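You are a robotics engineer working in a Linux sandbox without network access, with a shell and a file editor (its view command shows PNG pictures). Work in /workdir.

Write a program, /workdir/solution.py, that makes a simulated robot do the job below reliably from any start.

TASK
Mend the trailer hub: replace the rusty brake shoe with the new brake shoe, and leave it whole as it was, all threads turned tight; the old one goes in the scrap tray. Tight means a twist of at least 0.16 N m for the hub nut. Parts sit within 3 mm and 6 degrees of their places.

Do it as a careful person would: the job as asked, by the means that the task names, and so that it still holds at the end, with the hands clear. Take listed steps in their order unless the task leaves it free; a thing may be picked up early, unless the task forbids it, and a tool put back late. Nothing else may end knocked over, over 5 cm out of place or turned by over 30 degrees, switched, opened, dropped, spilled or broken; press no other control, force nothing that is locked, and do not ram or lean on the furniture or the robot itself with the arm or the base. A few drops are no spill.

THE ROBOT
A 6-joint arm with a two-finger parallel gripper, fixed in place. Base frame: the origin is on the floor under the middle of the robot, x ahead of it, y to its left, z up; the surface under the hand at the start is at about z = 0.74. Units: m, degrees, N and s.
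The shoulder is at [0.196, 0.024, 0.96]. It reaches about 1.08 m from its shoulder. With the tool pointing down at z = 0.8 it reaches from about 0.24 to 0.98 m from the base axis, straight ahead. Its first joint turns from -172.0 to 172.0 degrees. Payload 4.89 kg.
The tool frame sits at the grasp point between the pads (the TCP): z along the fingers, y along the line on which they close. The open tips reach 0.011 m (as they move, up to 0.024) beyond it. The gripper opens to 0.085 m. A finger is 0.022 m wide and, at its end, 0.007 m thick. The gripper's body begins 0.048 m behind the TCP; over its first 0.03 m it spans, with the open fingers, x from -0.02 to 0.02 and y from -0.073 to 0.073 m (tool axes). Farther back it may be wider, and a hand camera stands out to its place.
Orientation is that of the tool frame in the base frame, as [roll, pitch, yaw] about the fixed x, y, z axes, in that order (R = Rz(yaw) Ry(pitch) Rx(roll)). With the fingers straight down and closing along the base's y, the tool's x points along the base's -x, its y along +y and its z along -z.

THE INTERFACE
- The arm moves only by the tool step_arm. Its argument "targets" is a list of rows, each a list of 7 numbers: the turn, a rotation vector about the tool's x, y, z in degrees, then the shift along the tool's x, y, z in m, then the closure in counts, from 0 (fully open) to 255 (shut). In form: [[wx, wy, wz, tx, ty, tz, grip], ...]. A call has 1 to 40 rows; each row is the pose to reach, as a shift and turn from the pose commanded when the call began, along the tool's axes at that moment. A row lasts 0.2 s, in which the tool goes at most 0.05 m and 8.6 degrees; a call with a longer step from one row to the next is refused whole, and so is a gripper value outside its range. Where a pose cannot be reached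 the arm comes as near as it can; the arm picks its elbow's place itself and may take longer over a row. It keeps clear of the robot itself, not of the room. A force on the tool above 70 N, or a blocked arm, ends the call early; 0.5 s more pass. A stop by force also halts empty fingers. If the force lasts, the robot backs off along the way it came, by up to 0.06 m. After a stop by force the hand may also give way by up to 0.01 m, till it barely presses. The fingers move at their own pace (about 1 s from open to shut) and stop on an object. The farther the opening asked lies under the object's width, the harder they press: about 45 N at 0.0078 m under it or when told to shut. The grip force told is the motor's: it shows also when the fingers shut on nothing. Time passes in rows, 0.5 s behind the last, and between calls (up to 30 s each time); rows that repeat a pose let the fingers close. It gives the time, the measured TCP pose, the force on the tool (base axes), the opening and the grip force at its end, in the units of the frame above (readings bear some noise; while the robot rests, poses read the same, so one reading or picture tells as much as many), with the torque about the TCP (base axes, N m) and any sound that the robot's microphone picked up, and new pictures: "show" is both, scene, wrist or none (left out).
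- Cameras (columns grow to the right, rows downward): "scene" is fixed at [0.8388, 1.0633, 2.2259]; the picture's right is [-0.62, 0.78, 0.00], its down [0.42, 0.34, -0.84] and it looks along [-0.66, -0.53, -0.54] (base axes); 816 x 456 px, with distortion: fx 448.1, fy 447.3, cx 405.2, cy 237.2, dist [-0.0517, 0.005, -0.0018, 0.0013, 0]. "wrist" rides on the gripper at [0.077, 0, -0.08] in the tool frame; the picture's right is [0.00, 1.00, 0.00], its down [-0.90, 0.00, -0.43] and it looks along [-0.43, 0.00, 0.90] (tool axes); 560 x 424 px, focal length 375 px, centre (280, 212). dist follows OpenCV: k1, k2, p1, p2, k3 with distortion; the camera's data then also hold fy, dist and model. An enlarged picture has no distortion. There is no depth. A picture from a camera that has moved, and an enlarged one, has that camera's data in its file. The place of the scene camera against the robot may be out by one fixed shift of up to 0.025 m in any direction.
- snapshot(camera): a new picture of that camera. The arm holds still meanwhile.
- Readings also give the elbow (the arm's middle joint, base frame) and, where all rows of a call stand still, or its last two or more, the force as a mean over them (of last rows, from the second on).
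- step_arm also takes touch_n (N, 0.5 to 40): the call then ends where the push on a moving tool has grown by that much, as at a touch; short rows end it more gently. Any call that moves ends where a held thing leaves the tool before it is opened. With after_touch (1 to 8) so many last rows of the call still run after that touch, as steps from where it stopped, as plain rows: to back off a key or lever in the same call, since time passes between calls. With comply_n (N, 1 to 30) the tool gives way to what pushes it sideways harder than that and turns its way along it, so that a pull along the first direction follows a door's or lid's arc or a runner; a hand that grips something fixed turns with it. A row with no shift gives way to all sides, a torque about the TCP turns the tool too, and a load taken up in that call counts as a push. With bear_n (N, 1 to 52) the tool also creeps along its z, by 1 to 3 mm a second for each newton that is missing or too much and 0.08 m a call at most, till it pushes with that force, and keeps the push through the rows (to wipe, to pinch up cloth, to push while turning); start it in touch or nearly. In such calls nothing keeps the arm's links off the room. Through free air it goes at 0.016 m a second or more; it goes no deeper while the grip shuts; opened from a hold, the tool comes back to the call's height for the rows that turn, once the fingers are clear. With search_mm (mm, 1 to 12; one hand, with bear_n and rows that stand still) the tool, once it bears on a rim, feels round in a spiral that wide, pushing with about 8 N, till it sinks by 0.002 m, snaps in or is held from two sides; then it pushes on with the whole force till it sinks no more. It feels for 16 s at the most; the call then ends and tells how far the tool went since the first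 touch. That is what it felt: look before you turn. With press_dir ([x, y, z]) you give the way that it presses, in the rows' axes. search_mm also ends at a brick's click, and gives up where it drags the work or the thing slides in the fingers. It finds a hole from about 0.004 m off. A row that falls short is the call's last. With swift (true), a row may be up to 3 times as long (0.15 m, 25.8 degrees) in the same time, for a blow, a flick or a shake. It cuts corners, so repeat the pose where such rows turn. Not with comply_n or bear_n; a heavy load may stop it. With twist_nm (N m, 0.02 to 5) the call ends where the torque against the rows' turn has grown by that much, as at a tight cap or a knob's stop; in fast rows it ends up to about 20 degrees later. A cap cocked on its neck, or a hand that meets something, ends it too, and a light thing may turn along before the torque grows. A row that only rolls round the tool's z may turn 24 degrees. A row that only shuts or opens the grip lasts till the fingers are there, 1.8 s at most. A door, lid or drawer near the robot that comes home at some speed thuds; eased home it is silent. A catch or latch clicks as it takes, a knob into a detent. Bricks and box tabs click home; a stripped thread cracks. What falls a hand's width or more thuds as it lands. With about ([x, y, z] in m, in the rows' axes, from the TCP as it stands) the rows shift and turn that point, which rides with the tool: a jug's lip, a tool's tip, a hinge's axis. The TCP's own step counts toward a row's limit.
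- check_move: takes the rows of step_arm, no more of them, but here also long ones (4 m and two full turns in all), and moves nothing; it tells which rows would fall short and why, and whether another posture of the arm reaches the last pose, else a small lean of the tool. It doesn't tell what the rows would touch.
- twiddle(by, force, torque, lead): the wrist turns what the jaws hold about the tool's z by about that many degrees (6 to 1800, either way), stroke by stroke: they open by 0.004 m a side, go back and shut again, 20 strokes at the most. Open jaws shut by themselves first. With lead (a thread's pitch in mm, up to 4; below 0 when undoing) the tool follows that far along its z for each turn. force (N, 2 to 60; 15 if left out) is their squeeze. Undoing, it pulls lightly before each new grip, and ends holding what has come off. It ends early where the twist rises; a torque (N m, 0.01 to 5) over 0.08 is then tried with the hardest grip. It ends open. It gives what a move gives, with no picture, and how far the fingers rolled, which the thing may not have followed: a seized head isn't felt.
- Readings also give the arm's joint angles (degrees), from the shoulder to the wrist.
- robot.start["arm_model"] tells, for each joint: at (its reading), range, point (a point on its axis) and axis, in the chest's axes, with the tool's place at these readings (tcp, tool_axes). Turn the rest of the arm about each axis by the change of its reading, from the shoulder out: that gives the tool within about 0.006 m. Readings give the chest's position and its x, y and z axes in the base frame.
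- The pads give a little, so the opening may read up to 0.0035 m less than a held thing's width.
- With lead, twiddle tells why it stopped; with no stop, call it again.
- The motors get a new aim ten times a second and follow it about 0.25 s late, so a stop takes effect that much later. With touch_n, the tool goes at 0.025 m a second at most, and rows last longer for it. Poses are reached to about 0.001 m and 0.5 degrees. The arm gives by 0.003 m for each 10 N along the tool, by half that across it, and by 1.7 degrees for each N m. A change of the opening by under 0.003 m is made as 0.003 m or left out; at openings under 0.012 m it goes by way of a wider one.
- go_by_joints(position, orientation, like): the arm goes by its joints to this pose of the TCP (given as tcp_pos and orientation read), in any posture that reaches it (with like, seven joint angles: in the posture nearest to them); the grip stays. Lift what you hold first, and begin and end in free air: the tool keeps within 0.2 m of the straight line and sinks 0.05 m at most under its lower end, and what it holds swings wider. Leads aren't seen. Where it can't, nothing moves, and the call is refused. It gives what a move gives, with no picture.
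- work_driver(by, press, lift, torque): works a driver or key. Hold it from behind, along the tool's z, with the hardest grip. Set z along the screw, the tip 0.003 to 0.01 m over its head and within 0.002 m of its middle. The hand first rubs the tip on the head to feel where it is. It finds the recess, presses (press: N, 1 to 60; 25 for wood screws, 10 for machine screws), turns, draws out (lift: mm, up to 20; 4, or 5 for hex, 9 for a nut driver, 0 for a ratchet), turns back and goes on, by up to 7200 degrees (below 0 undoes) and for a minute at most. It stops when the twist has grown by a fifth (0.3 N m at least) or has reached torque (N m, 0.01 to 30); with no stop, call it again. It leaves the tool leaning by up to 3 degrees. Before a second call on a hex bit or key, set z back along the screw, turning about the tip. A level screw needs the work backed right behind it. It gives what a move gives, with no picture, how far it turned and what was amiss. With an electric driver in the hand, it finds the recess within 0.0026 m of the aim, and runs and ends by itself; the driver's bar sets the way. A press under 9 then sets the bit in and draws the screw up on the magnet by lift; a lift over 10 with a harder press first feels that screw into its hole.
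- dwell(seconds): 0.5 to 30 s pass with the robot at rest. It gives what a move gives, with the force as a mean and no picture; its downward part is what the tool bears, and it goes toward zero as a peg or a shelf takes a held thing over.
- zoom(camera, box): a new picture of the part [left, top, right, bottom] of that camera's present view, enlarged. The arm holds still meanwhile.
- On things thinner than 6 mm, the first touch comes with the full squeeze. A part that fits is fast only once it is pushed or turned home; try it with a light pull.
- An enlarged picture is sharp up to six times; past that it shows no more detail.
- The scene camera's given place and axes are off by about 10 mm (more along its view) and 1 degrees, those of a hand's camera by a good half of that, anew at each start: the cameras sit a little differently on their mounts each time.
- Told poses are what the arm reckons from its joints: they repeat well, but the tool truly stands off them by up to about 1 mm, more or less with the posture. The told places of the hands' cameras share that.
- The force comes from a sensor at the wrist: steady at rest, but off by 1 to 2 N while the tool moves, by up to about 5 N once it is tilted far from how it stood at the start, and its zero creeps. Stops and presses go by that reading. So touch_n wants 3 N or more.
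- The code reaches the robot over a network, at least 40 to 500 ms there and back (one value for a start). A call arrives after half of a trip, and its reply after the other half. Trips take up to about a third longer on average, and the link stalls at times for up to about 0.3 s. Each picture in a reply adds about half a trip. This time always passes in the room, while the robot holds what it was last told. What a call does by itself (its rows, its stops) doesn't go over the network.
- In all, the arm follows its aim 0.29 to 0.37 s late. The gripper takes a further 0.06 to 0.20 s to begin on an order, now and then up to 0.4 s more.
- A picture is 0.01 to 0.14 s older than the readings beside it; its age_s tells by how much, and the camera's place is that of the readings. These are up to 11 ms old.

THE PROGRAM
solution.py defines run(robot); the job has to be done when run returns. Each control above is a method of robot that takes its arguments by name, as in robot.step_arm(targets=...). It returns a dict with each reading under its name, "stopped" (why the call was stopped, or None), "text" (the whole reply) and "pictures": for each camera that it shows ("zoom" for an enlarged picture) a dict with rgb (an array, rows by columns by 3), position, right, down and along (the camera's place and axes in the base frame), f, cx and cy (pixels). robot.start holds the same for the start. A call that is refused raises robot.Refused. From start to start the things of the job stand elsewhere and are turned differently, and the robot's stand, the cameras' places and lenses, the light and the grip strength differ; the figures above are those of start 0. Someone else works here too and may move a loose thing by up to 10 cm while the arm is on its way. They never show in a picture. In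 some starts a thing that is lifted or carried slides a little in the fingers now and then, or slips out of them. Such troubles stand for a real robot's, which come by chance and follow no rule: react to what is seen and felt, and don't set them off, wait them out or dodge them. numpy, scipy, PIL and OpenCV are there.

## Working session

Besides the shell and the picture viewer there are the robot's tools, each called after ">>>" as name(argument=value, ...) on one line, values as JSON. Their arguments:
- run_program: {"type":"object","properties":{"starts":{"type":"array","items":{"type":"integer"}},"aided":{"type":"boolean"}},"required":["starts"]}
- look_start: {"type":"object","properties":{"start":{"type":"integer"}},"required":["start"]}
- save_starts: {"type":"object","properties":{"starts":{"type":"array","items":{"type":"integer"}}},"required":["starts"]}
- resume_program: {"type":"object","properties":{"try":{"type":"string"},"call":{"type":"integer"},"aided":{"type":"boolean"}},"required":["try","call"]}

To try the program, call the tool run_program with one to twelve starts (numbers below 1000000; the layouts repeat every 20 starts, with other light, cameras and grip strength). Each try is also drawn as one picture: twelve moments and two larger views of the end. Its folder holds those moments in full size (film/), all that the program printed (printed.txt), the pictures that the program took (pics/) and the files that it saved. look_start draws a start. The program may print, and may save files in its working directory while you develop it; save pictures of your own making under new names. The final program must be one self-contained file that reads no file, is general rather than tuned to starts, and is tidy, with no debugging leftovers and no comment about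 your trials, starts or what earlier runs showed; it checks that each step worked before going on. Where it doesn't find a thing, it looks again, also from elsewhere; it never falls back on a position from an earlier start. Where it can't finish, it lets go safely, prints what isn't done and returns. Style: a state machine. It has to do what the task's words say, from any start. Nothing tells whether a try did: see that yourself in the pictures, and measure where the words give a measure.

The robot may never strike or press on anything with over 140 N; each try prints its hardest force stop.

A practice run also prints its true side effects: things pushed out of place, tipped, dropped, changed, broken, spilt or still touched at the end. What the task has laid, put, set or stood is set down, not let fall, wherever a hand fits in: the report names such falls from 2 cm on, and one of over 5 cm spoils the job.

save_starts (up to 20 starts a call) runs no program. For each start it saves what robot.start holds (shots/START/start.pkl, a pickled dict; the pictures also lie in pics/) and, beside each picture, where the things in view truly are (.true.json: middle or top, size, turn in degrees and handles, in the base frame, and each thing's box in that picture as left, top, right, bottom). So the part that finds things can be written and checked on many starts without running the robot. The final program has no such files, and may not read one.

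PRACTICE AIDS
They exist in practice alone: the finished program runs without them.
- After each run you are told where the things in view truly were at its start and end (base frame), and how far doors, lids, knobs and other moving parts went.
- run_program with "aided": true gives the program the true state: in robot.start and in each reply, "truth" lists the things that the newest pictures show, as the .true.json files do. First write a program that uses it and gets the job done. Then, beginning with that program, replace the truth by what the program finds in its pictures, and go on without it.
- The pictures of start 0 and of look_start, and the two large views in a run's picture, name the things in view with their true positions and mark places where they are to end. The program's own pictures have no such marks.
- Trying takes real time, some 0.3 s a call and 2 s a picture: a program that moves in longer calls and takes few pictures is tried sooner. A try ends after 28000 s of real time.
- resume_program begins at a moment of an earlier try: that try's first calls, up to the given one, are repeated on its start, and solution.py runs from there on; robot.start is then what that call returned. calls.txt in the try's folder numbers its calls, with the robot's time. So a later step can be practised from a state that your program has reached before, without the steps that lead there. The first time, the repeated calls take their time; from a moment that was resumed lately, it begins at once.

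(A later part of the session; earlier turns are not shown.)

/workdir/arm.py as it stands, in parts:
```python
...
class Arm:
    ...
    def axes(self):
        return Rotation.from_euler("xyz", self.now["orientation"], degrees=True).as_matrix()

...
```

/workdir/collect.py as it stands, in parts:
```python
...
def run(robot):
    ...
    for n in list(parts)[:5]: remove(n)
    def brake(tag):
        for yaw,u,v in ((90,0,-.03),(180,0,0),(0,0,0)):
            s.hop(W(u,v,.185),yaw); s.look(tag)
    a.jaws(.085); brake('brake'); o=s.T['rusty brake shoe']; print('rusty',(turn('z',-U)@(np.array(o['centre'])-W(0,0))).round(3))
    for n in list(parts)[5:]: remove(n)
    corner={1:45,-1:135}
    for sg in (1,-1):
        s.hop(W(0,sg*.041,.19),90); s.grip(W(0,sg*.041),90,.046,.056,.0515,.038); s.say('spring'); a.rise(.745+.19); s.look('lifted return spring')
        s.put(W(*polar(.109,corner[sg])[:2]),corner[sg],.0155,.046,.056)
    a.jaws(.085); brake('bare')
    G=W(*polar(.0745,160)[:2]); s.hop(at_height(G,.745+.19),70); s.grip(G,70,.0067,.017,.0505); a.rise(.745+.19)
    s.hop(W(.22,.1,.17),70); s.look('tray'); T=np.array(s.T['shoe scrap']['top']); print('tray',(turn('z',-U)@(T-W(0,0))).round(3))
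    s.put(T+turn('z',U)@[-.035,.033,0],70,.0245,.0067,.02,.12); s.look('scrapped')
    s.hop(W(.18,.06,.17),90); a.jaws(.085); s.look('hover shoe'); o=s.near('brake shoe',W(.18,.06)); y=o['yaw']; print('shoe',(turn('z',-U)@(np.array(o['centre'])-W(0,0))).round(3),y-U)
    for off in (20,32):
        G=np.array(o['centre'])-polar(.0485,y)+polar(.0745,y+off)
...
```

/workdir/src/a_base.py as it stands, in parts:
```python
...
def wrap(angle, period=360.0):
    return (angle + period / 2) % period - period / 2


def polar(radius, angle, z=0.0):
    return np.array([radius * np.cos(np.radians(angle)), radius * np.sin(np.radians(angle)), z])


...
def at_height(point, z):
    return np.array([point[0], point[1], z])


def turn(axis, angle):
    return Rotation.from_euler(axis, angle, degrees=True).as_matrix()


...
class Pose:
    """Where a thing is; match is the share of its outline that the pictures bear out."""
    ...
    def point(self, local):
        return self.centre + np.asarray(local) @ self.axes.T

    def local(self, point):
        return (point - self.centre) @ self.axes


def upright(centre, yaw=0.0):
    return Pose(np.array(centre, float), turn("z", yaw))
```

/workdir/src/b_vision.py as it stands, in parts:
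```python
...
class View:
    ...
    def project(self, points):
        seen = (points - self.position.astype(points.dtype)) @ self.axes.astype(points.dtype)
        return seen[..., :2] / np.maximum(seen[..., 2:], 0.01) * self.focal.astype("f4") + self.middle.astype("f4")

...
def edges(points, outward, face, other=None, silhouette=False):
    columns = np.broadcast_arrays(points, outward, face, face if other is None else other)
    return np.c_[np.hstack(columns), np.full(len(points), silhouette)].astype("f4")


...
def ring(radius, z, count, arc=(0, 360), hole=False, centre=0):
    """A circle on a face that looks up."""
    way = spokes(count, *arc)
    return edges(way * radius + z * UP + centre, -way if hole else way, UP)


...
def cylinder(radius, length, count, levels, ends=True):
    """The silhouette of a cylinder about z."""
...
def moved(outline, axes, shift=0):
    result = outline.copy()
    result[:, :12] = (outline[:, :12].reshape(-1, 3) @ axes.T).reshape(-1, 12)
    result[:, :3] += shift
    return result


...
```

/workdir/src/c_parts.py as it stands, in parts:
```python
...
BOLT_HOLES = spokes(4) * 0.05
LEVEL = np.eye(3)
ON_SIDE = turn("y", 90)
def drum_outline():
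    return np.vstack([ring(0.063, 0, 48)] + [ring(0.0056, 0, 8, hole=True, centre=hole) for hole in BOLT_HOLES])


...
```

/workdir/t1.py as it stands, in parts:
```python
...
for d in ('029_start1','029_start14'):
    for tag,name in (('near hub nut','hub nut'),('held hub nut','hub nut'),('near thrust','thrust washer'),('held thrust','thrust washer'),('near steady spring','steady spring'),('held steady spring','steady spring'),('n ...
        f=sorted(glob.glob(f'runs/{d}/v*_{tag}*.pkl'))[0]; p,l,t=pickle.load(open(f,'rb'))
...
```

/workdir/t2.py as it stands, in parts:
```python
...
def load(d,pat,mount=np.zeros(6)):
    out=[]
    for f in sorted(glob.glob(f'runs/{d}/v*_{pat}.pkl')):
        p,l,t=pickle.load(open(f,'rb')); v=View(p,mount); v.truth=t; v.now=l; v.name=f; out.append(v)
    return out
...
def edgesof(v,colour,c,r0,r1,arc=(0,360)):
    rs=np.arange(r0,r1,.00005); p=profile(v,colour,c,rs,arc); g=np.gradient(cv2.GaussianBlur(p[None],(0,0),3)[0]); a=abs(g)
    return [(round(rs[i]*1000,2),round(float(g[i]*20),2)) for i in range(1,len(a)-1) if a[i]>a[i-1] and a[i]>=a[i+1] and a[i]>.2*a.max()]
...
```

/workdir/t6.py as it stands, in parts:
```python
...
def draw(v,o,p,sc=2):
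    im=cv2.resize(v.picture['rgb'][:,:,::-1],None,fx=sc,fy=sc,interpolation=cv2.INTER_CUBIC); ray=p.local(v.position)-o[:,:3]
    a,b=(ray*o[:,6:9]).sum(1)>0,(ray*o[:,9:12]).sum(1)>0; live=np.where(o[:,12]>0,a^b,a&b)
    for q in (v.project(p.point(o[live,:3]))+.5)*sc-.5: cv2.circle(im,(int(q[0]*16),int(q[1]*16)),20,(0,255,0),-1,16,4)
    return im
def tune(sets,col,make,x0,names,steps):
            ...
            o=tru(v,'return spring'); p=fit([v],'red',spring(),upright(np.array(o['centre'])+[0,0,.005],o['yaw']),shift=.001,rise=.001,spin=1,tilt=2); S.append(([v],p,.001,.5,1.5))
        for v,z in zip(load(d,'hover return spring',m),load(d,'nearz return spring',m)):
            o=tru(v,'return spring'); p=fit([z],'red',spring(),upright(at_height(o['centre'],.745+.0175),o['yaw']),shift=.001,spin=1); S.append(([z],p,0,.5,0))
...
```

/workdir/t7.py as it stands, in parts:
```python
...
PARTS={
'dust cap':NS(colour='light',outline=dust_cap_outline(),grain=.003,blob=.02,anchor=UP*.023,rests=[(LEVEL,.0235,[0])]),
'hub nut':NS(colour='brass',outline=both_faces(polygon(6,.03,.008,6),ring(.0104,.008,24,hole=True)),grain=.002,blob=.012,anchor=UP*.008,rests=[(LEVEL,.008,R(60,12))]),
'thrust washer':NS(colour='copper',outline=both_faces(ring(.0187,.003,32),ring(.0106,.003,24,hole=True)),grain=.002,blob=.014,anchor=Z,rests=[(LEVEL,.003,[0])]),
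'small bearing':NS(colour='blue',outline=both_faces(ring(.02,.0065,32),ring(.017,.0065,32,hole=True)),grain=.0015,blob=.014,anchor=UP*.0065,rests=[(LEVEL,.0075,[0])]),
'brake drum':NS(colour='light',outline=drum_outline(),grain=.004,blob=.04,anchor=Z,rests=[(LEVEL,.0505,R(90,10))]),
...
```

```bash
cd /workdir && cat >> src/c_parts.py <<'E'


def held_shoe_outline():
    holes = [ring(0.0028, 0, 12, centre=polar(0.06, angle)) for angle in (0, -43.5)]
    return np.vstack([ring(0.0737, 0.0165, 16, (-45, 0), hole=True), *holes])
E
cat > t8.py <<'E'
from t7 import *
SEAT={'dust cap':(0,0,.1245),'hub nut':(0,0,.132),'thrust washer':(0,0,.121),'small bearing':(0,0,.1105),'brake drum':(0,0,.0825),'steady cap':(-.06,0,.067),'steady spring':(-.06,0,.0545)}
TIP={'dust cap':.0025,'hub nut':-.005,'thrust washer':-.002,'small bearing':-.0025,'brake drum':-.0005,'steady cap':-.0035,'steady spring':-.0035}
def tool(v):
    p=v.picture; told=np.array([p[k] for k in ('right','down','along')]).T
    return Pose(np.array(v.now['tcp_pos']),Rotation.from_euler('xyz',v.now['orientation'],degrees=True).as_matrix())
f=lambda x:(np.asarray(x)*1000).round(1)
for d in M:
    m,c,y=M[d]; hub=upright(at_height(c,.745),y+180); print(d)
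    for n,s in SEAT.items():
        P=PARTS[n]; seat=Pose(hub.point(s),hub.axes); txt=''
        for tag in ('seat','done'):
            v=load(d,tag+' '+n,m)[-1]; ps=[fit([v],P.colour,P.outline,upright(seat.centre,hub.yaw+a),.001,0,4) for a in ((0,20,40) if 'nut' in n else (0,))]; p=max(ps,key=lambda p:p.score)
            txt+=f' {tag} {f(seat.local(p.centre))[:2]} {p.score:.2f} {p.match:.2f}'
        W=load(d,'hover '+n,m)[-1:]+load(d,'near '+n,m)[-1:]; o=tru(W[-1],n); z=.745+P.rests[0][1]
        g=upright(at_height(o['centre'],z),o['yaw']); r=fit(W,P.colour,P.outline,g,.002,0,3); fr=fit(W,P.colour,P.outline,r,.001,.002,3,5)
        print(' ',n,txt,'| rest',f(tool(W[-1]).local(r.centre)-tool(W[-1]).local(g.centre))[:2],'%.2f %.2f'%(r.score,r.match),'free dz',f(fr.centre[2]-z),'tilt %.0f ratio %.2f'%(fr.tilt,r.score/fr.score))
        G=load(d,'gripped '+n,m)[-1]; T=tool(G); hold=Pose(T.local(r.centre),T.axes.T@r.axes); txt=''
        for tag in ('gripped','held'):
            v=load(d,tag+' '+n,m)[-1]; T=tool(v); e=Pose(T.point(hold.centre*[1,0,1]),T.axes@hold.axes)
            a=fit([v],P.colour,P.outline,e,.0015,0,2); b=fit([v],P.colour,P.outline,a,.001,.002,2,3)
            txt+=f' {tag}: fixed {f((a.centre-e.centre)@T.axes)[:2]} {a.match:.2f} free {f((b.centre-e.centre)@T.axes)} t{b.tilt:.0f} r{a.score/b.score:.2f}'
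        print('       ',txt)
    P=PARTS['brake shoe']; W=load(d,'hover shoe',m)+load(d,'near shoe',m); o=tru(W[-1],'brake shoe'); g=upright(at_height(o['centre'],.7615)-polar(.0476,o['yaw']),o['yaw'])
    r=fit(W,P.colour,P.outline,g,.002,0,2); fr=fit(W,P.colour,P.outline,r,.001,.002,1,3); print('  shoe',f(g.local(r.centre)),round(wrap(r.yaw-g.yaw),1),r.match,'free dz',f(fr.centre[2]-.7615),fr.tilt,r.score/fr.score)
    T=tool(load(d,'gripped shoe',m)[0]); hold=Pose(T.local(r.centre),T.axes.T@r.axes); v=load(d,'held shoe',m)[0]; T=tool(v); e=Pose(T.point(hold.centre),T.axes@hold.axes); H=[.06,0,0]
    a=fit([v],'light',held_shoe_outline(),e,.0015,0,1.5); b=fit([v],'light',held_shoe_outline(),a,.001,.002,1,2); print('   held: expected',f(hub.local(e.point(H))),round(e.yaw-hub.yaw,1),'fixed',f(hub.local(a.point(H))),round(a.yaw-hub.yaw,1),a.match,'free',f(hub.local(b.point(H))),round(b.yaw-hub.yaw,1),round(b.tilt,1),a.score/b.score)
    for v in load(d,'newshoe',m):
        a=fit([v],'light',P.outline,upright(hub.point([0,0,.0465]),hub.yaw+180),.001,0,1); print('   seated',f(hub.local(a.point(H))),round(wrap(a.yaw-hub.yaw-180),1),'%.2f %.2f'%(a.score,a.match),end='')
    print(); P=PARTS['rusty brake shoe']
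    for v in load(d,'brake',m):
      for k in (180,0):
        a=fit([v],P.colour,P.outline,upright(hub.point([0,0,.0465]),hub.yaw+k),.001,0,1); print('   rusty',k,f(hub.local(a.point(H)))[:2],'%.2f %.2f'%(a.score,a.match),end='')
    print(); P=PARTS['return spring']
    for v in load(d,'springs',m):
      for k in (1,-1):
        a=fit([v],P.colour,P.outline,upright(hub.point([0,k*.0413,.0535]),hub.yaw),.001,0,1); print('   spr',f(hub.local(a.centre))[:2],'%.2f %.2f'%(a.score,a.match),end='')
    print()
    for v in load(d,'held return spring',m):
        T=tool(v); e=Pose(T.point([0,0,.0173-.002]),turn('z',hub.yaw)); a=fit([v],P.colour,P.outline,e,.0015,0,1); b=fit([v],P.colour,P.outline,a,.001,.002,1,4)
        print('   held spr',f((a.centre-e.centre)@T.axes),a.match,'free',f((b.centre-e.centre)@T.axes),f((b.point([0,0,-.015])-e.point([0,0,-.015]))@T.axes),round(b.tilt,1),round(b.yaw-hub.yaw,1),round(a.score/b.score,2))
E
python t8.py
```

```text
029_start1
  dust cap  seat [-0.3  0.3] 0.51 0.95 done [0.  0.7] 0.45 0.83 | rest [-0.7 -0.3] 0.55 0.99 free dz -0.2 tilt 0 ratio 0.99
         gripped: fixed [-0.1 -0.4] 0.86 free [-0.2 -0.3  0.1] t0 r0.99 held: fixed [-0.2 -0.4] 0.83 free [-0.3 -0.5  0.5] t1 r0.97
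  hub nut  seat [-0.2 -0.2] 0.61 1.00 done [-0.3 -0.4] 0.61 1.00 | rest [-0.2 -0.5] 0.79 1.00 free dz -0.6 tilt 0 ratio 0.99
         gripped: fixed [ 0.2 -0.1] 0.98 free [-0.7 -0.2  1. ] t0 r0.98 held: fixed [ 0.5 -0.1] 1.00 free [-0.5 -0.2  1.1] t1 r0.98
  thrust washer  seat [-0.1  0.9] 0.35 0.77 done [-0.6  0.4] 0.36 0.77 | rest [-0.3 -0.1] 0.49 1.00 free dz -0.8 tilt 2 ratio 0.99
         gripped: fixed [-0.2 -0. ] 0.91 free [-2.2 -0.3  2.3] t3 r0.94 held: fixed [-0.1 -0. ] 0.93 free [-1.7 -0.1  1.8] t3 r0.90
  small bearing  seat [-0.2 -0.1] 0.32 0.78 done [-0.1 -0.4] 0.31 0.78 | rest [-0.3 -0.4] 0.38 1.00 free dz -1.4 tilt 0 ratio 0.94
         gripped: fixed [-0.1 -0.1] 1.00 free [-1.9 -0.2  1.9] t1 r0.91 held: fixed [-0.  -0.4] 1.00 free [-1.6 -0.5  1.7] t1 r0.92
  brake drum  seat [0.  0.2] 0.38 0.84 done [0.4 1.5] 0.38 0.75 | rest [ 0.4 -0.2] 0.30 0.69 free dz 2.2 tilt 0 ratio 0.64
         gripped: fixed [ 1.  -0.2] 0.36 free [ 1.  -0.4 -1.5] t0 r0.51 held: fixed [ 0.7 -0.2] 0.40 free [ 0.6 -0.1 -1.4] t0 r0.55
  steady cap  seat [-0.1  0.1] 0.34 0.91 done [-0.4  0. ] 0.40 1.00 | rest [ 0.  -0.1] 0.33 1.00 free dz -1.0 tilt 4 ratio 0.99
         gripped: fixed [-0.1 -0.3] 0.88 free [-2.1 -0.4  2.7] t3 r0.92 held: fixed [-0.2 -0.3] 0.88 free [-2.9 -0.6  3.7] t3 r0.81
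  steady spring  seat [ 2.9 -0.5] 0.36 0.63 done [0.5 0.1] 0.34 0.77 | rest [ 0.4 -0.7] 0.41 0.98 free dz -1.6 tilt 10 ratio 0.82
         gripped: fixed [-1.1 -1.3] 0.47 free [-10.6  -1.6  14.1] t4 r0.57 held: fixed [-1.6 -0.7] 0.40 free [-10.6  -1.1  13.6] t1 r0.54
  shoe [0.7 1.1 0. ] -1.1 0.9066834804539723 free dz -0.2 0.3452947241930221 0.996680308344117
   held: expected [-60.5   0.3  82.3] -181.5 fixed [-60.9   1.1  82.3] -179.9 0.925 free [-59.8   0.5  80.5] -181.2 5.0 0.6632686664373687
   seated [-60.1  -2.9  46.5] 2.9 0.47 0.77   seated [-59.9   1.6  46.5] -1.4 0.45 0.85   seated [-59.9   1.9  46.5] -1.3 0.56 0.97
   rusty 180 [-60.4   0.5] 0.35 0.88   rusty 0 [59.6 -3.9] 0.02 0.03   rusty 180 [-60.5  -0.3] 0.36 0.92   rusty 0 [60.6 -0.5] 0.02 0.00   rusty 180 [-60.3   0.3] 0.27 0.78   rusty 0 [60.6  6.5] 0.02 0.02
   spr [-1.4 40. ] 0.48 0.94   spr [ -0.6 -42.2] 0.26 0.64   spr [-0.1 40.3] 0.41 0.98   spr [  0.9 -42.1] 0.38 0.91   spr [-2.  40.6] 0.42 0.97   spr [ -1.4 -42. ] 0.42 0.97
   held spr [2.3 1.6 0. ] 0.5625 free [-1.7 -0.7  4.7] [ 0.2 -0.6  4.6] 7.0 0.6 0.7
   held spr [ 2.8  1.7 -0. ] 0.625 free [-1.1 -0.6  4.8] [-0.  -0.5  4.8] 3.9 -0.2 0.85
029_start14
  dust cap  seat [ 0.1 -0.6] 0.47 0.93 done [ 1.  -0.4] 0.43 0.84 | rest [ 0.6 -0.9] 0.52 1.00 free dz 0.4 tilt 0 ratio 0.99
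         gripped: fixed [-0.3 -0.1] 0.71 free [-0.7  0.   0.5] t0 r0.94 held: fixed [-0.5 -0.4] 0.76 free [-0.3 -0.7 -0.6] t1 r0.94
  hub nut  seat [ 0.3 -0.9] 0.51 1.00 done [ 0.4 -0.6] 0.53 1.00 | rest [ 0.2 -0.8] 0.71 1.00 free dz 1.1 tilt 2 ratio 0.99
         gripped: fixed [-0.3  0. ] 1.00 free [-1.2  0.   0.9] t0 r0.98 held: fixed [-0.4 -0.6] 1.00 free [-1.6 -0.5  1.1] t0 r0.98
  thrust washer  seat [0.3 0.5] 0.24 0.59 done [-0.2  0.8] 0.24 0.55 | rest [ 0.5 -1.1] 0.34 0.84 free dz 1.1 tilt 2 ratio 0.96
         gripped: fixed [ 0.  -0.2] 0.96 free [-1.8 -0.1  1.9] t3 r0.93 held: fixed [-0.  -0.6] 0.84 free [-2.  -0.5  2.1] t2 r0.90
  small bearing  seat [ 0.4 -0.4] 0.30 0.78 done [ 0.6 -0.9] 0.29 0.78 | rest [-0.9 -0.7] 0.38 1.00 free dz -0.3 tilt 1 ratio 0.98
         gripped: fixed [0. 0.] 1.00 free [-1.8  0.1  1.8] t1 r0.89 held: fixed [-0.2 -0.1] 1.00 free [-1.8 -0.1  1.5] t1 r0.94
  brake drum  seat [0.4 0.1] 0.40 1.00 done [ 1.  -0.2] 0.42 1.00 | rest [ 0.1 -0.5] 0.32 0.81 free dz 2.1 tilt 0 ratio 0.70
         gripped: fixed [0.7 0.2] 0.38 free [ 0.8 -0.3 -1.3] t1 r0.63 held: fixed [ 0.6 -0.5] 0.41 free [ 0.6 -0.7 -1.1] t1 r0.68
  steady cap  seat [ 0.9 -0.1] 0.33 0.94 done [0.  0.1] 0.42 1.00 | rest [0.3 0.3] 0.32 1.00 free dz -0.5 tilt 3 ratio 1.00
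         gripped: fixed [ 0.3 -0.4] 0.88 free [-1.8 -0.2  2.5] t4 r0.91 held: fixed [0.1 0. ] 0.85 free [-2.5  0.1  3.2] t3 r0.86
  steady spring  seat [-0.5 -0.1] 0.34 0.57 done [3.  0.8] 0.33 0.70 | rest [-0.1 -0.4] 0.39 0.97 free dz -0.1 tilt 12 ratio 0.85
         gripped: fixed [-0.9 -0.9] 0.43 free [-11.3   0.5  13.2] t7 r0.54 held: fixed [-2.3 -0.4] 0.50 free [-11.    0.8  11. ] t7 r0.65
  shoe [1.9 0.  0. ] -1.0 0.9752383474576272 free dz -1.0 0.8106133751221338 0.993775894429418
   held: expected [-61.2  -0.9  81.9] -181.2 fixed [-58.3  -0.4  81.9] -180.2 0.9 free [-58.6  -0.6  83.8] -179.9 2.1 0.7383494377714965
   seated [-61.3  -2.7  46.5] 2.1 0.48 0.87   seated [-61.1   0.7  46.5] -1.0 0.43 0.83   seated [-61.4   0.7  46.5] -0.9 0.54 0.97
   rusty 180 [-60.4   0.5] 0.33 0.88   rusty 0 [59.8  0.2] 0.02 0.03   rusty 180 [-60.1   0.3] 0.37 0.92   rusty 0 [59.8 -0.7] 0.01 0.00   rusty 180 [-60.7  -0.3] 0.24 0.78   rusty 0 [60.1  1.5] 0.01 0.02
   spr [ 1.5 40.3] 0.43 0.94   spr [  1.4 -41.1] 0.23 0.58   spr [ 2.9 41.1] 0.37 0.91   spr [  2.4 -40.7] 0.39 0.95   spr [-0.  40.9] 0.41 0.98   spr [ -0.3 -40.8] 0.39 0.94
   held spr [ 3.3 -2.  -0. ] 0.578125 free [-1.  -0.4  4.5] [ 0.8 -0.3  4.4] 6.8 0.2 0.68
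   held spr [ 2.2 -1.7  0. ] 0.640625 free [-2.3  0.2  4.8] [-0.9  0.2  4.7] 5.2 -0.1 0.77
```

```bash
cd /workdir && cat > t9.py <<'E'
from t7 import *
def tool(v): return Pose(np.array(v.now['tcp_pos']),Rotation.from_euler('xyz',v.now['orientation'],degrees=True).as_matrix())
f=lambda x:(np.asarray(x)*1000).round(1)
ims=[]
def crop(v,o,p,c,half=70,sc=3):
    im=draw(v,o,p,sc); q=(v.project(c)*sc).astype(int); h=half*sc; im=cv2.copyMakeBorder(im,h,h,h,h,0); return im[q[1]:q[1]+2*h,q[0]:q[0]+2*h]
for d in M:
    m,c,y=M[d]; hub=upright(at_height(c,.745),y+180); print(d)
    W=load(d,'hover brake drum',m)[-1:]+load(d,'near brake drum',m)[-1:]; o=tru(W[-1],'brake drum'); p=fit(W,'light',drum_outline(),upright(at_height(o['centre'],.797),o['yaw']),.001,.002,1)
    print('drum',f(p.centre[2]-.745),[f(fit(W,'light',ring(.0056,0,24,hole=True),upright(p.point(h)),.0005,.001).centre[2]-.745) for h in BOLT_HOLES],[[(float(a),b) for a,b in edgesof(w,'light',p.centre,.058,.07)] for w in W],[w.now['tcp_pos'] for w in W])
    for v in load(d,'held return spring',m): print(tru(v,'return spring'),f(tool(v).local(np.array(tru(v,'return spring')['centre']))))
    v=load(d,'held shoe',m)[0]; print(tru(v,'brake shoe',np.array(v.now['tcp_pos'])-[0,0,.03]),v.now['tcp_pos'],v.now['orientation'])
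    e=upright(hub.point([0,0,.082]),hub.yaw+180); a=fit([v],'light',held_shoe_outline(),e,.0015,0,1.5); ims.append(crop(v,held_shoe_outline(),a,a.point(polar(.06,-22)),105,2))
    P=PARTS['steady spring']
    for tag in ('gripped','held'):
        v=load(d,tag+' steady spring',m)[-1]; T=tool(v); e=upright(T.point([.003,0,.024-.0035])); ims.append(crop(v,P.outline,e,e.centre,42,5))
    v=load(d,'near steady spring',m)[-1]; e=fit([v],P.colour,P.outline,upright(at_height(tru(v,'steady spring')['centre'],.7515)),.001); ims.append(crop(v,P.outline,e,e.centre,42,5))
cv2.imwrite('m.png',np.vstack([np.hstack(ims[:4]),np.hstack(ims[4:])]))
E
python t9.py
```

```text
029_start1
drum 52.5 [np.float64(51.5), np.float64(51.5), np.float64(54.4), np.float64(53.3)] [[(63.35, -0.25)], [(63.1, -0.31)]] [[0.5414, -0.4698, 0.9134], [0.5426, -0.4711, 0.8624]]
{'name': 'return spring', 'centre': [0.695, -0.312, 0.911], 'size': [0.089, 0.011, 0.021], 'yaw': -135.0, 'tilt': 0, 'foot_top_z': [0.9, 0.921]} [-0.4  0.4 23.6]
{'name': 'return spring', 'centre': [0.635, -0.254, 0.91], 'size': [0.089, 0.011, 0.021], 'yaw': -136.0, 'tilt': 0, 'foot_top_z': [0.9, 0.921]} [ 0.2  0.1 24.8]
{'name': 'brake shoe', 'centre': [0.631, -0.316, 0.824], 'size': [0.061, 0.148, 0.033], 'yaw': -136.0, 'tilt': 3, 'foot_top_z': [0.803, 0.845]} [0.6337, -0.3503, 0.8552] [-179.7, 0.3, 154.9]
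029_start14
drum 52.4 [np.float64(52.8), np.float64(51.7), np.float64(54.1), np.float64(53.8)] [[(63.1, -0.24), (63.6, -0.23)], [(62.95, -0.3)]] [[0.5404, -0.6098, 0.9139], [0.5403, -0.6097, 0.8621]]
{'name': 'return spring', 'centre': [0.694, -0.451, 0.912], 'size': [0.089, 0.011, 0.021], 'yaw': -135.0, 'tilt': 0, 'foot_top_z': [0.901, 0.922]} [ 0.7  0.6 23.4]
{'name': 'return spring', 'centre': [0.637, -0.395, 0.91], 'size': [0.089, 0.011, 0.021], 'yaw': -135.0, 'tilt': 0, 'foot_top_z': [0.9, 0.921]} [-0.1  0.8 24.9]
{'name': 'brake shoe', 'centre': [0.633, -0.457, 0.827], 'size': [0.061, 0.148, 0.033], 'yaw': -134.0, 'tilt': 0, 'foot_top_z': [0.81, 0.844]} [0.6343, -0.4915, 0.8551] [179.8, -0.1, 155.0]
```

View /workdir/m.png

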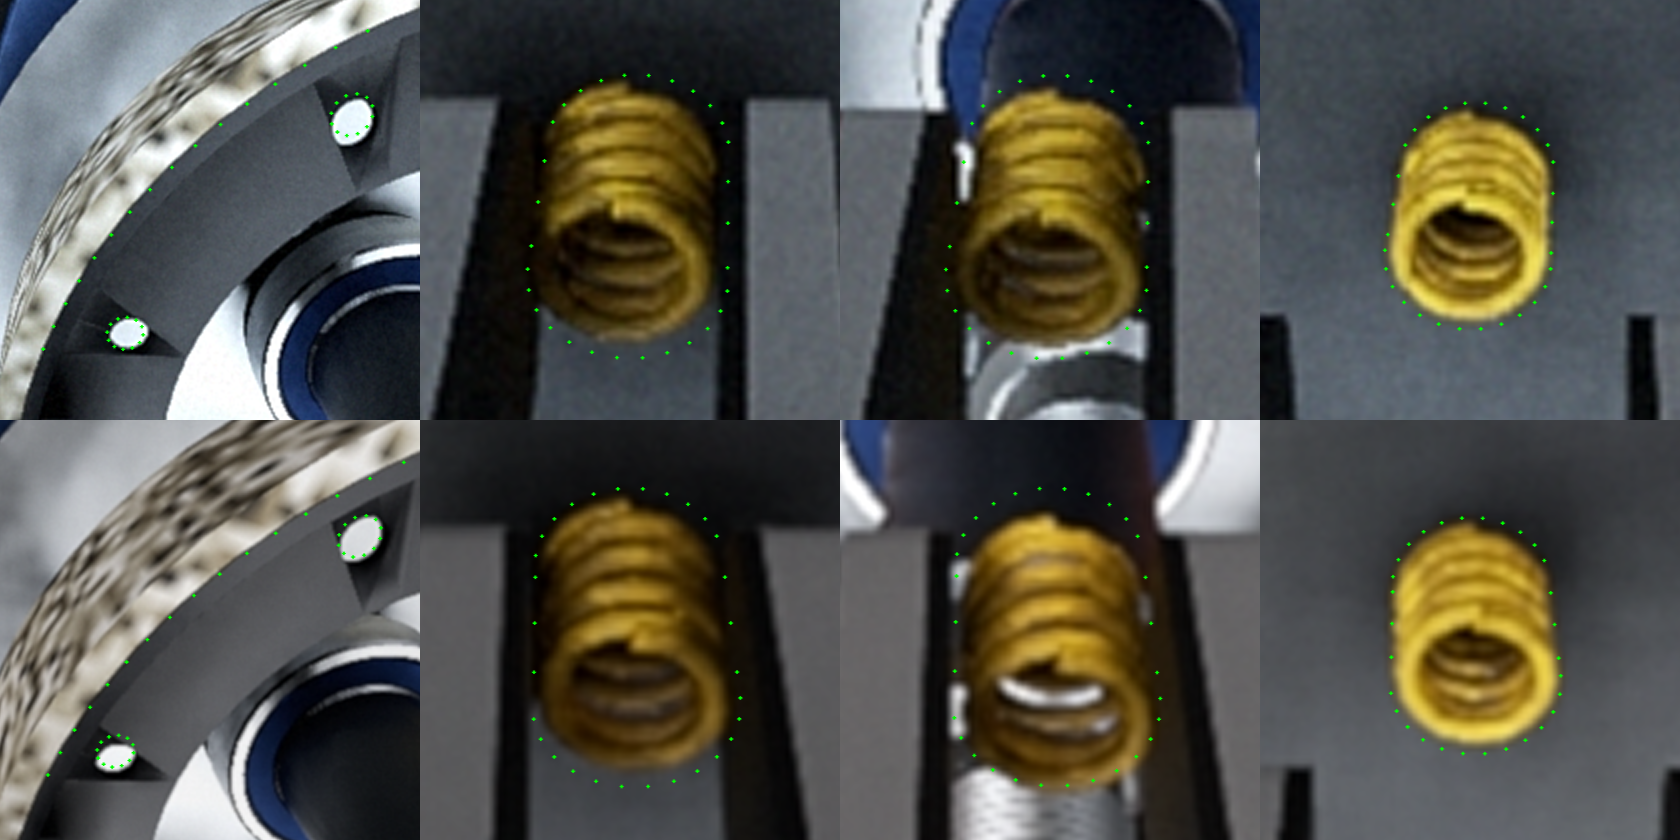

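```bash
cd /workdir && cat > t10.py <<'E'
from t7 import *
def tool(v): return Pose(np.array(v.now['tcp_pos']),Rotation.from_euler('xyz',v.now['orientation'],degrees=True).as_matrix())
f=lambda x:(np.asarray(x)*1000).round(1)
S=[];Rr=[];Hs=[]
for d in M:
    m,c,y=M[d]; hub=upright(at_height(c,.745),y+180); print(d)
    for tag in ('seat brake drum','done brake drum','lifted brake drum','gripped brake drum','held brake drum','hover brake drum','near brake drum','seat small bearing'):
        v=load(d,tag,m)[-1]; o=tru(v,'brake drum'); b=o['foot_top_z'][0]
        p=fit([v],'light',drum_outline(),upright(at_height(o['centre'],b+.0505),o['yaw']),.0015,.002,1); print('  ',tag,'annulus over bottom',f(p.centre[2]-b),'cam dist',f(v.position[2]-p.centre[2]),'in tool',f(tool(v).local(p.centre)),p.match)
    P=PARTS['steady spring']
    for tag in ('gripped','held'):
        v=load(d,tag+' steady spring',m)[-1]; T=tool(v); S.append(([v],upright(T.point([.003,0,.024-.0035])),0,0,0))
    v=load(d,'near steady spring',m)[-1]; S.append(([v],upright(at_height(tru(v,'steady spring')['centre'],.7515)),0,0,0))
    for v in load(d,'held return spring',m)+load(d,'lifted return spring',m):
        o=tru(v,'return spring'); Rr.append(([v],upright(np.array(o['centre'])+[0,0,.005],o['yaw']),.001,.5,0))
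    for z in load(d,'hover return spring',m)+load(d,'springs',m)[1:]:
        o=tru(z,'return spring'); Rr.append(([z],upright(at_height(o['centre'],o['foot_top_z'][1]-.0055),o['yaw']),0,.5,0))
tune(S,'gold',lambda r,L:cylinder(r,L,24,3),[.0055,.0115],['r','L'],[.0002,.0004])
def spr(r,L,wz,hx,tip,w):
    pieces = [moved(cylinder(r, L, 12, 8), ON_SIDE)]
    for side in (-1, 1):
        pieces.append(moved(cylinder(w, 0.018, 8, 4, ends=False), ON_SIDE, [side * 0.0325, 0, wz]))
        pieces.append(moved(cylinder(w, wz-tip, 8, 4, ends=False), LEVEL, [side * hx, 0, (wz+tip)/2]))
        pieces.append(edges(np.array([[side * hx, 0, tip]] * 2), -UP, [0, 1, 0], [0, -1, 0], True))
    return np.vstack(pieces)
b=tune(Rr,'red',spr,[.005,.0435,-.0045,.0433,-.015,.001],['r','L','wz','hx','tip','w'],[.0002,.0005,.0005,.0004,.0005,.0002])
for V,p,*_ in Rr:
    a=fit(V,'red',spr(**b),p,.001,.001,1,0); q=fit(V,'red',spr(**b),a,.001,.001,1,4,30); print(f(a.centre-p.centre),a.match,round(q.tilt,1),round(a.score/q.score,2),end=' | ')
E
python t10.py
```

```text
029_start1
   seat brake drum annulus over bottom 53.0 cam dist 180.4 in tool [1.200e+00 1.000e-01 1.042e+02] 1.0
   done brake drum annulus over bottom 53.0 cam dist 180.8 in tool [  1.4  -0.4 104.9] 1.0
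   lifted brake drum annulus over bottom 51.9 cam dist 91.1 in tool [ 0.7 -0.2 15.7] 0.5875
   gripped brake drum annulus over bottom 52.0 cam dist 91.3 in tool [ 1.9 -0.2 16. ] 0.5875
   held brake drum annulus over bottom 51.9 cam dist 92.1 in tool [ 1.6 -0.2 16.3] 0.5875
   hover brake drum annulus over bottom 53.1 cam dist 191.0 in tool [ -0.3  -0.5 115.3] 1.0
   near brake drum annulus over bottom 52.4 cam dist 140.7 in tool [ 1.6 -0.2 65. ] 0.9875
   seat small bearing annulus over bottom 52.9 cam dist 179.7 in tool [  1.4   0.3 104.3] 1.0
029_start14
   seat brake drum annulus over bottom 52.7 cam dist 173.5 in tool [  1.   -1.5 104.1] 1.0
   done brake drum annulus over bottom 52.6 cam dist 175.1 in tool [  0.7  -1.  105.8] 1.0
   lifted brake drum annulus over bottom 51.7 cam dist 86.2 in tool [ 0.6 -0.2 16. ] 0.525
   gripped brake drum annulus over bottom 51.9 cam dist 84.5 in tool [ 0.3 -0.3 15.6] 0.525
   held brake drum annulus over bottom 52.3 cam dist 85.1 in tool [ 0.1 -0.5 15.7] 0.5
   hover brake drum annulus over bottom 52.8 cam dist 185.8 in tool [  0.6  -1.1 116.1] 1.0
   near brake drum annulus over bottom 52.2 cam dist 134.2 in tool [ 0.8 -0.7 64.9] 0.9875
   seat small bearing annulus over bottom 52.4 cam dist 174.7 in tool [  1.2  -1.  105.7] 1.0
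{'r': 0.0053, 'L': 0.0119} 0.39307052294413247
{'r': 0.0049, 'L': 0.043, 'wz': -0.0045, 'hx': 0.0433, 'tip': -0.0165, 'w': 0.001} 0.3810058906674385
[-0.2 -0.7 -0.3] 0.765625 1.7 0.98 | [ 0.  -0.7  0.5] 0.828125 1.0 0.99 | [-0.4 -0.6 -0.1] 0.859375 1.5 0.98 | [ 0.7 -0.7 -0.1] 0.796875 1.7 0.98 | [ 0.7 -0.6  0.9] 0.890625 2.2 0.99 | [ 0.1 -0.8  0.4] 0.9375 2.6 0.99 | [ 0.8  0.4 -0.2] 0.984375 5.0 0.94 | [-1.  -0.9 -0.4] 0.96875 5.9 0.92 | [-0.3 -0.8 -0.2] 0.796875 0.7 0.98 | [ 0.3 -1.3  1. ] 0.8125 0.6 1.0 | [-0.4 -1.1  0.8] 0.828125 0.9 1.0 | [ 0.4 -0.5 -0.2] 0.828125 0.5 1.0 | [-0.2 -1.3  0.2] 0.890625 2.4 1.0 | [-0.8 -1.6  0.5] 0.90625 3.7 0.99 | [ 1.8  0.6 -2.8] 0.953125 5.7 0.95 | [-2.  -1.8 -0.2] 0.953125 5.2 0.95 | 
```

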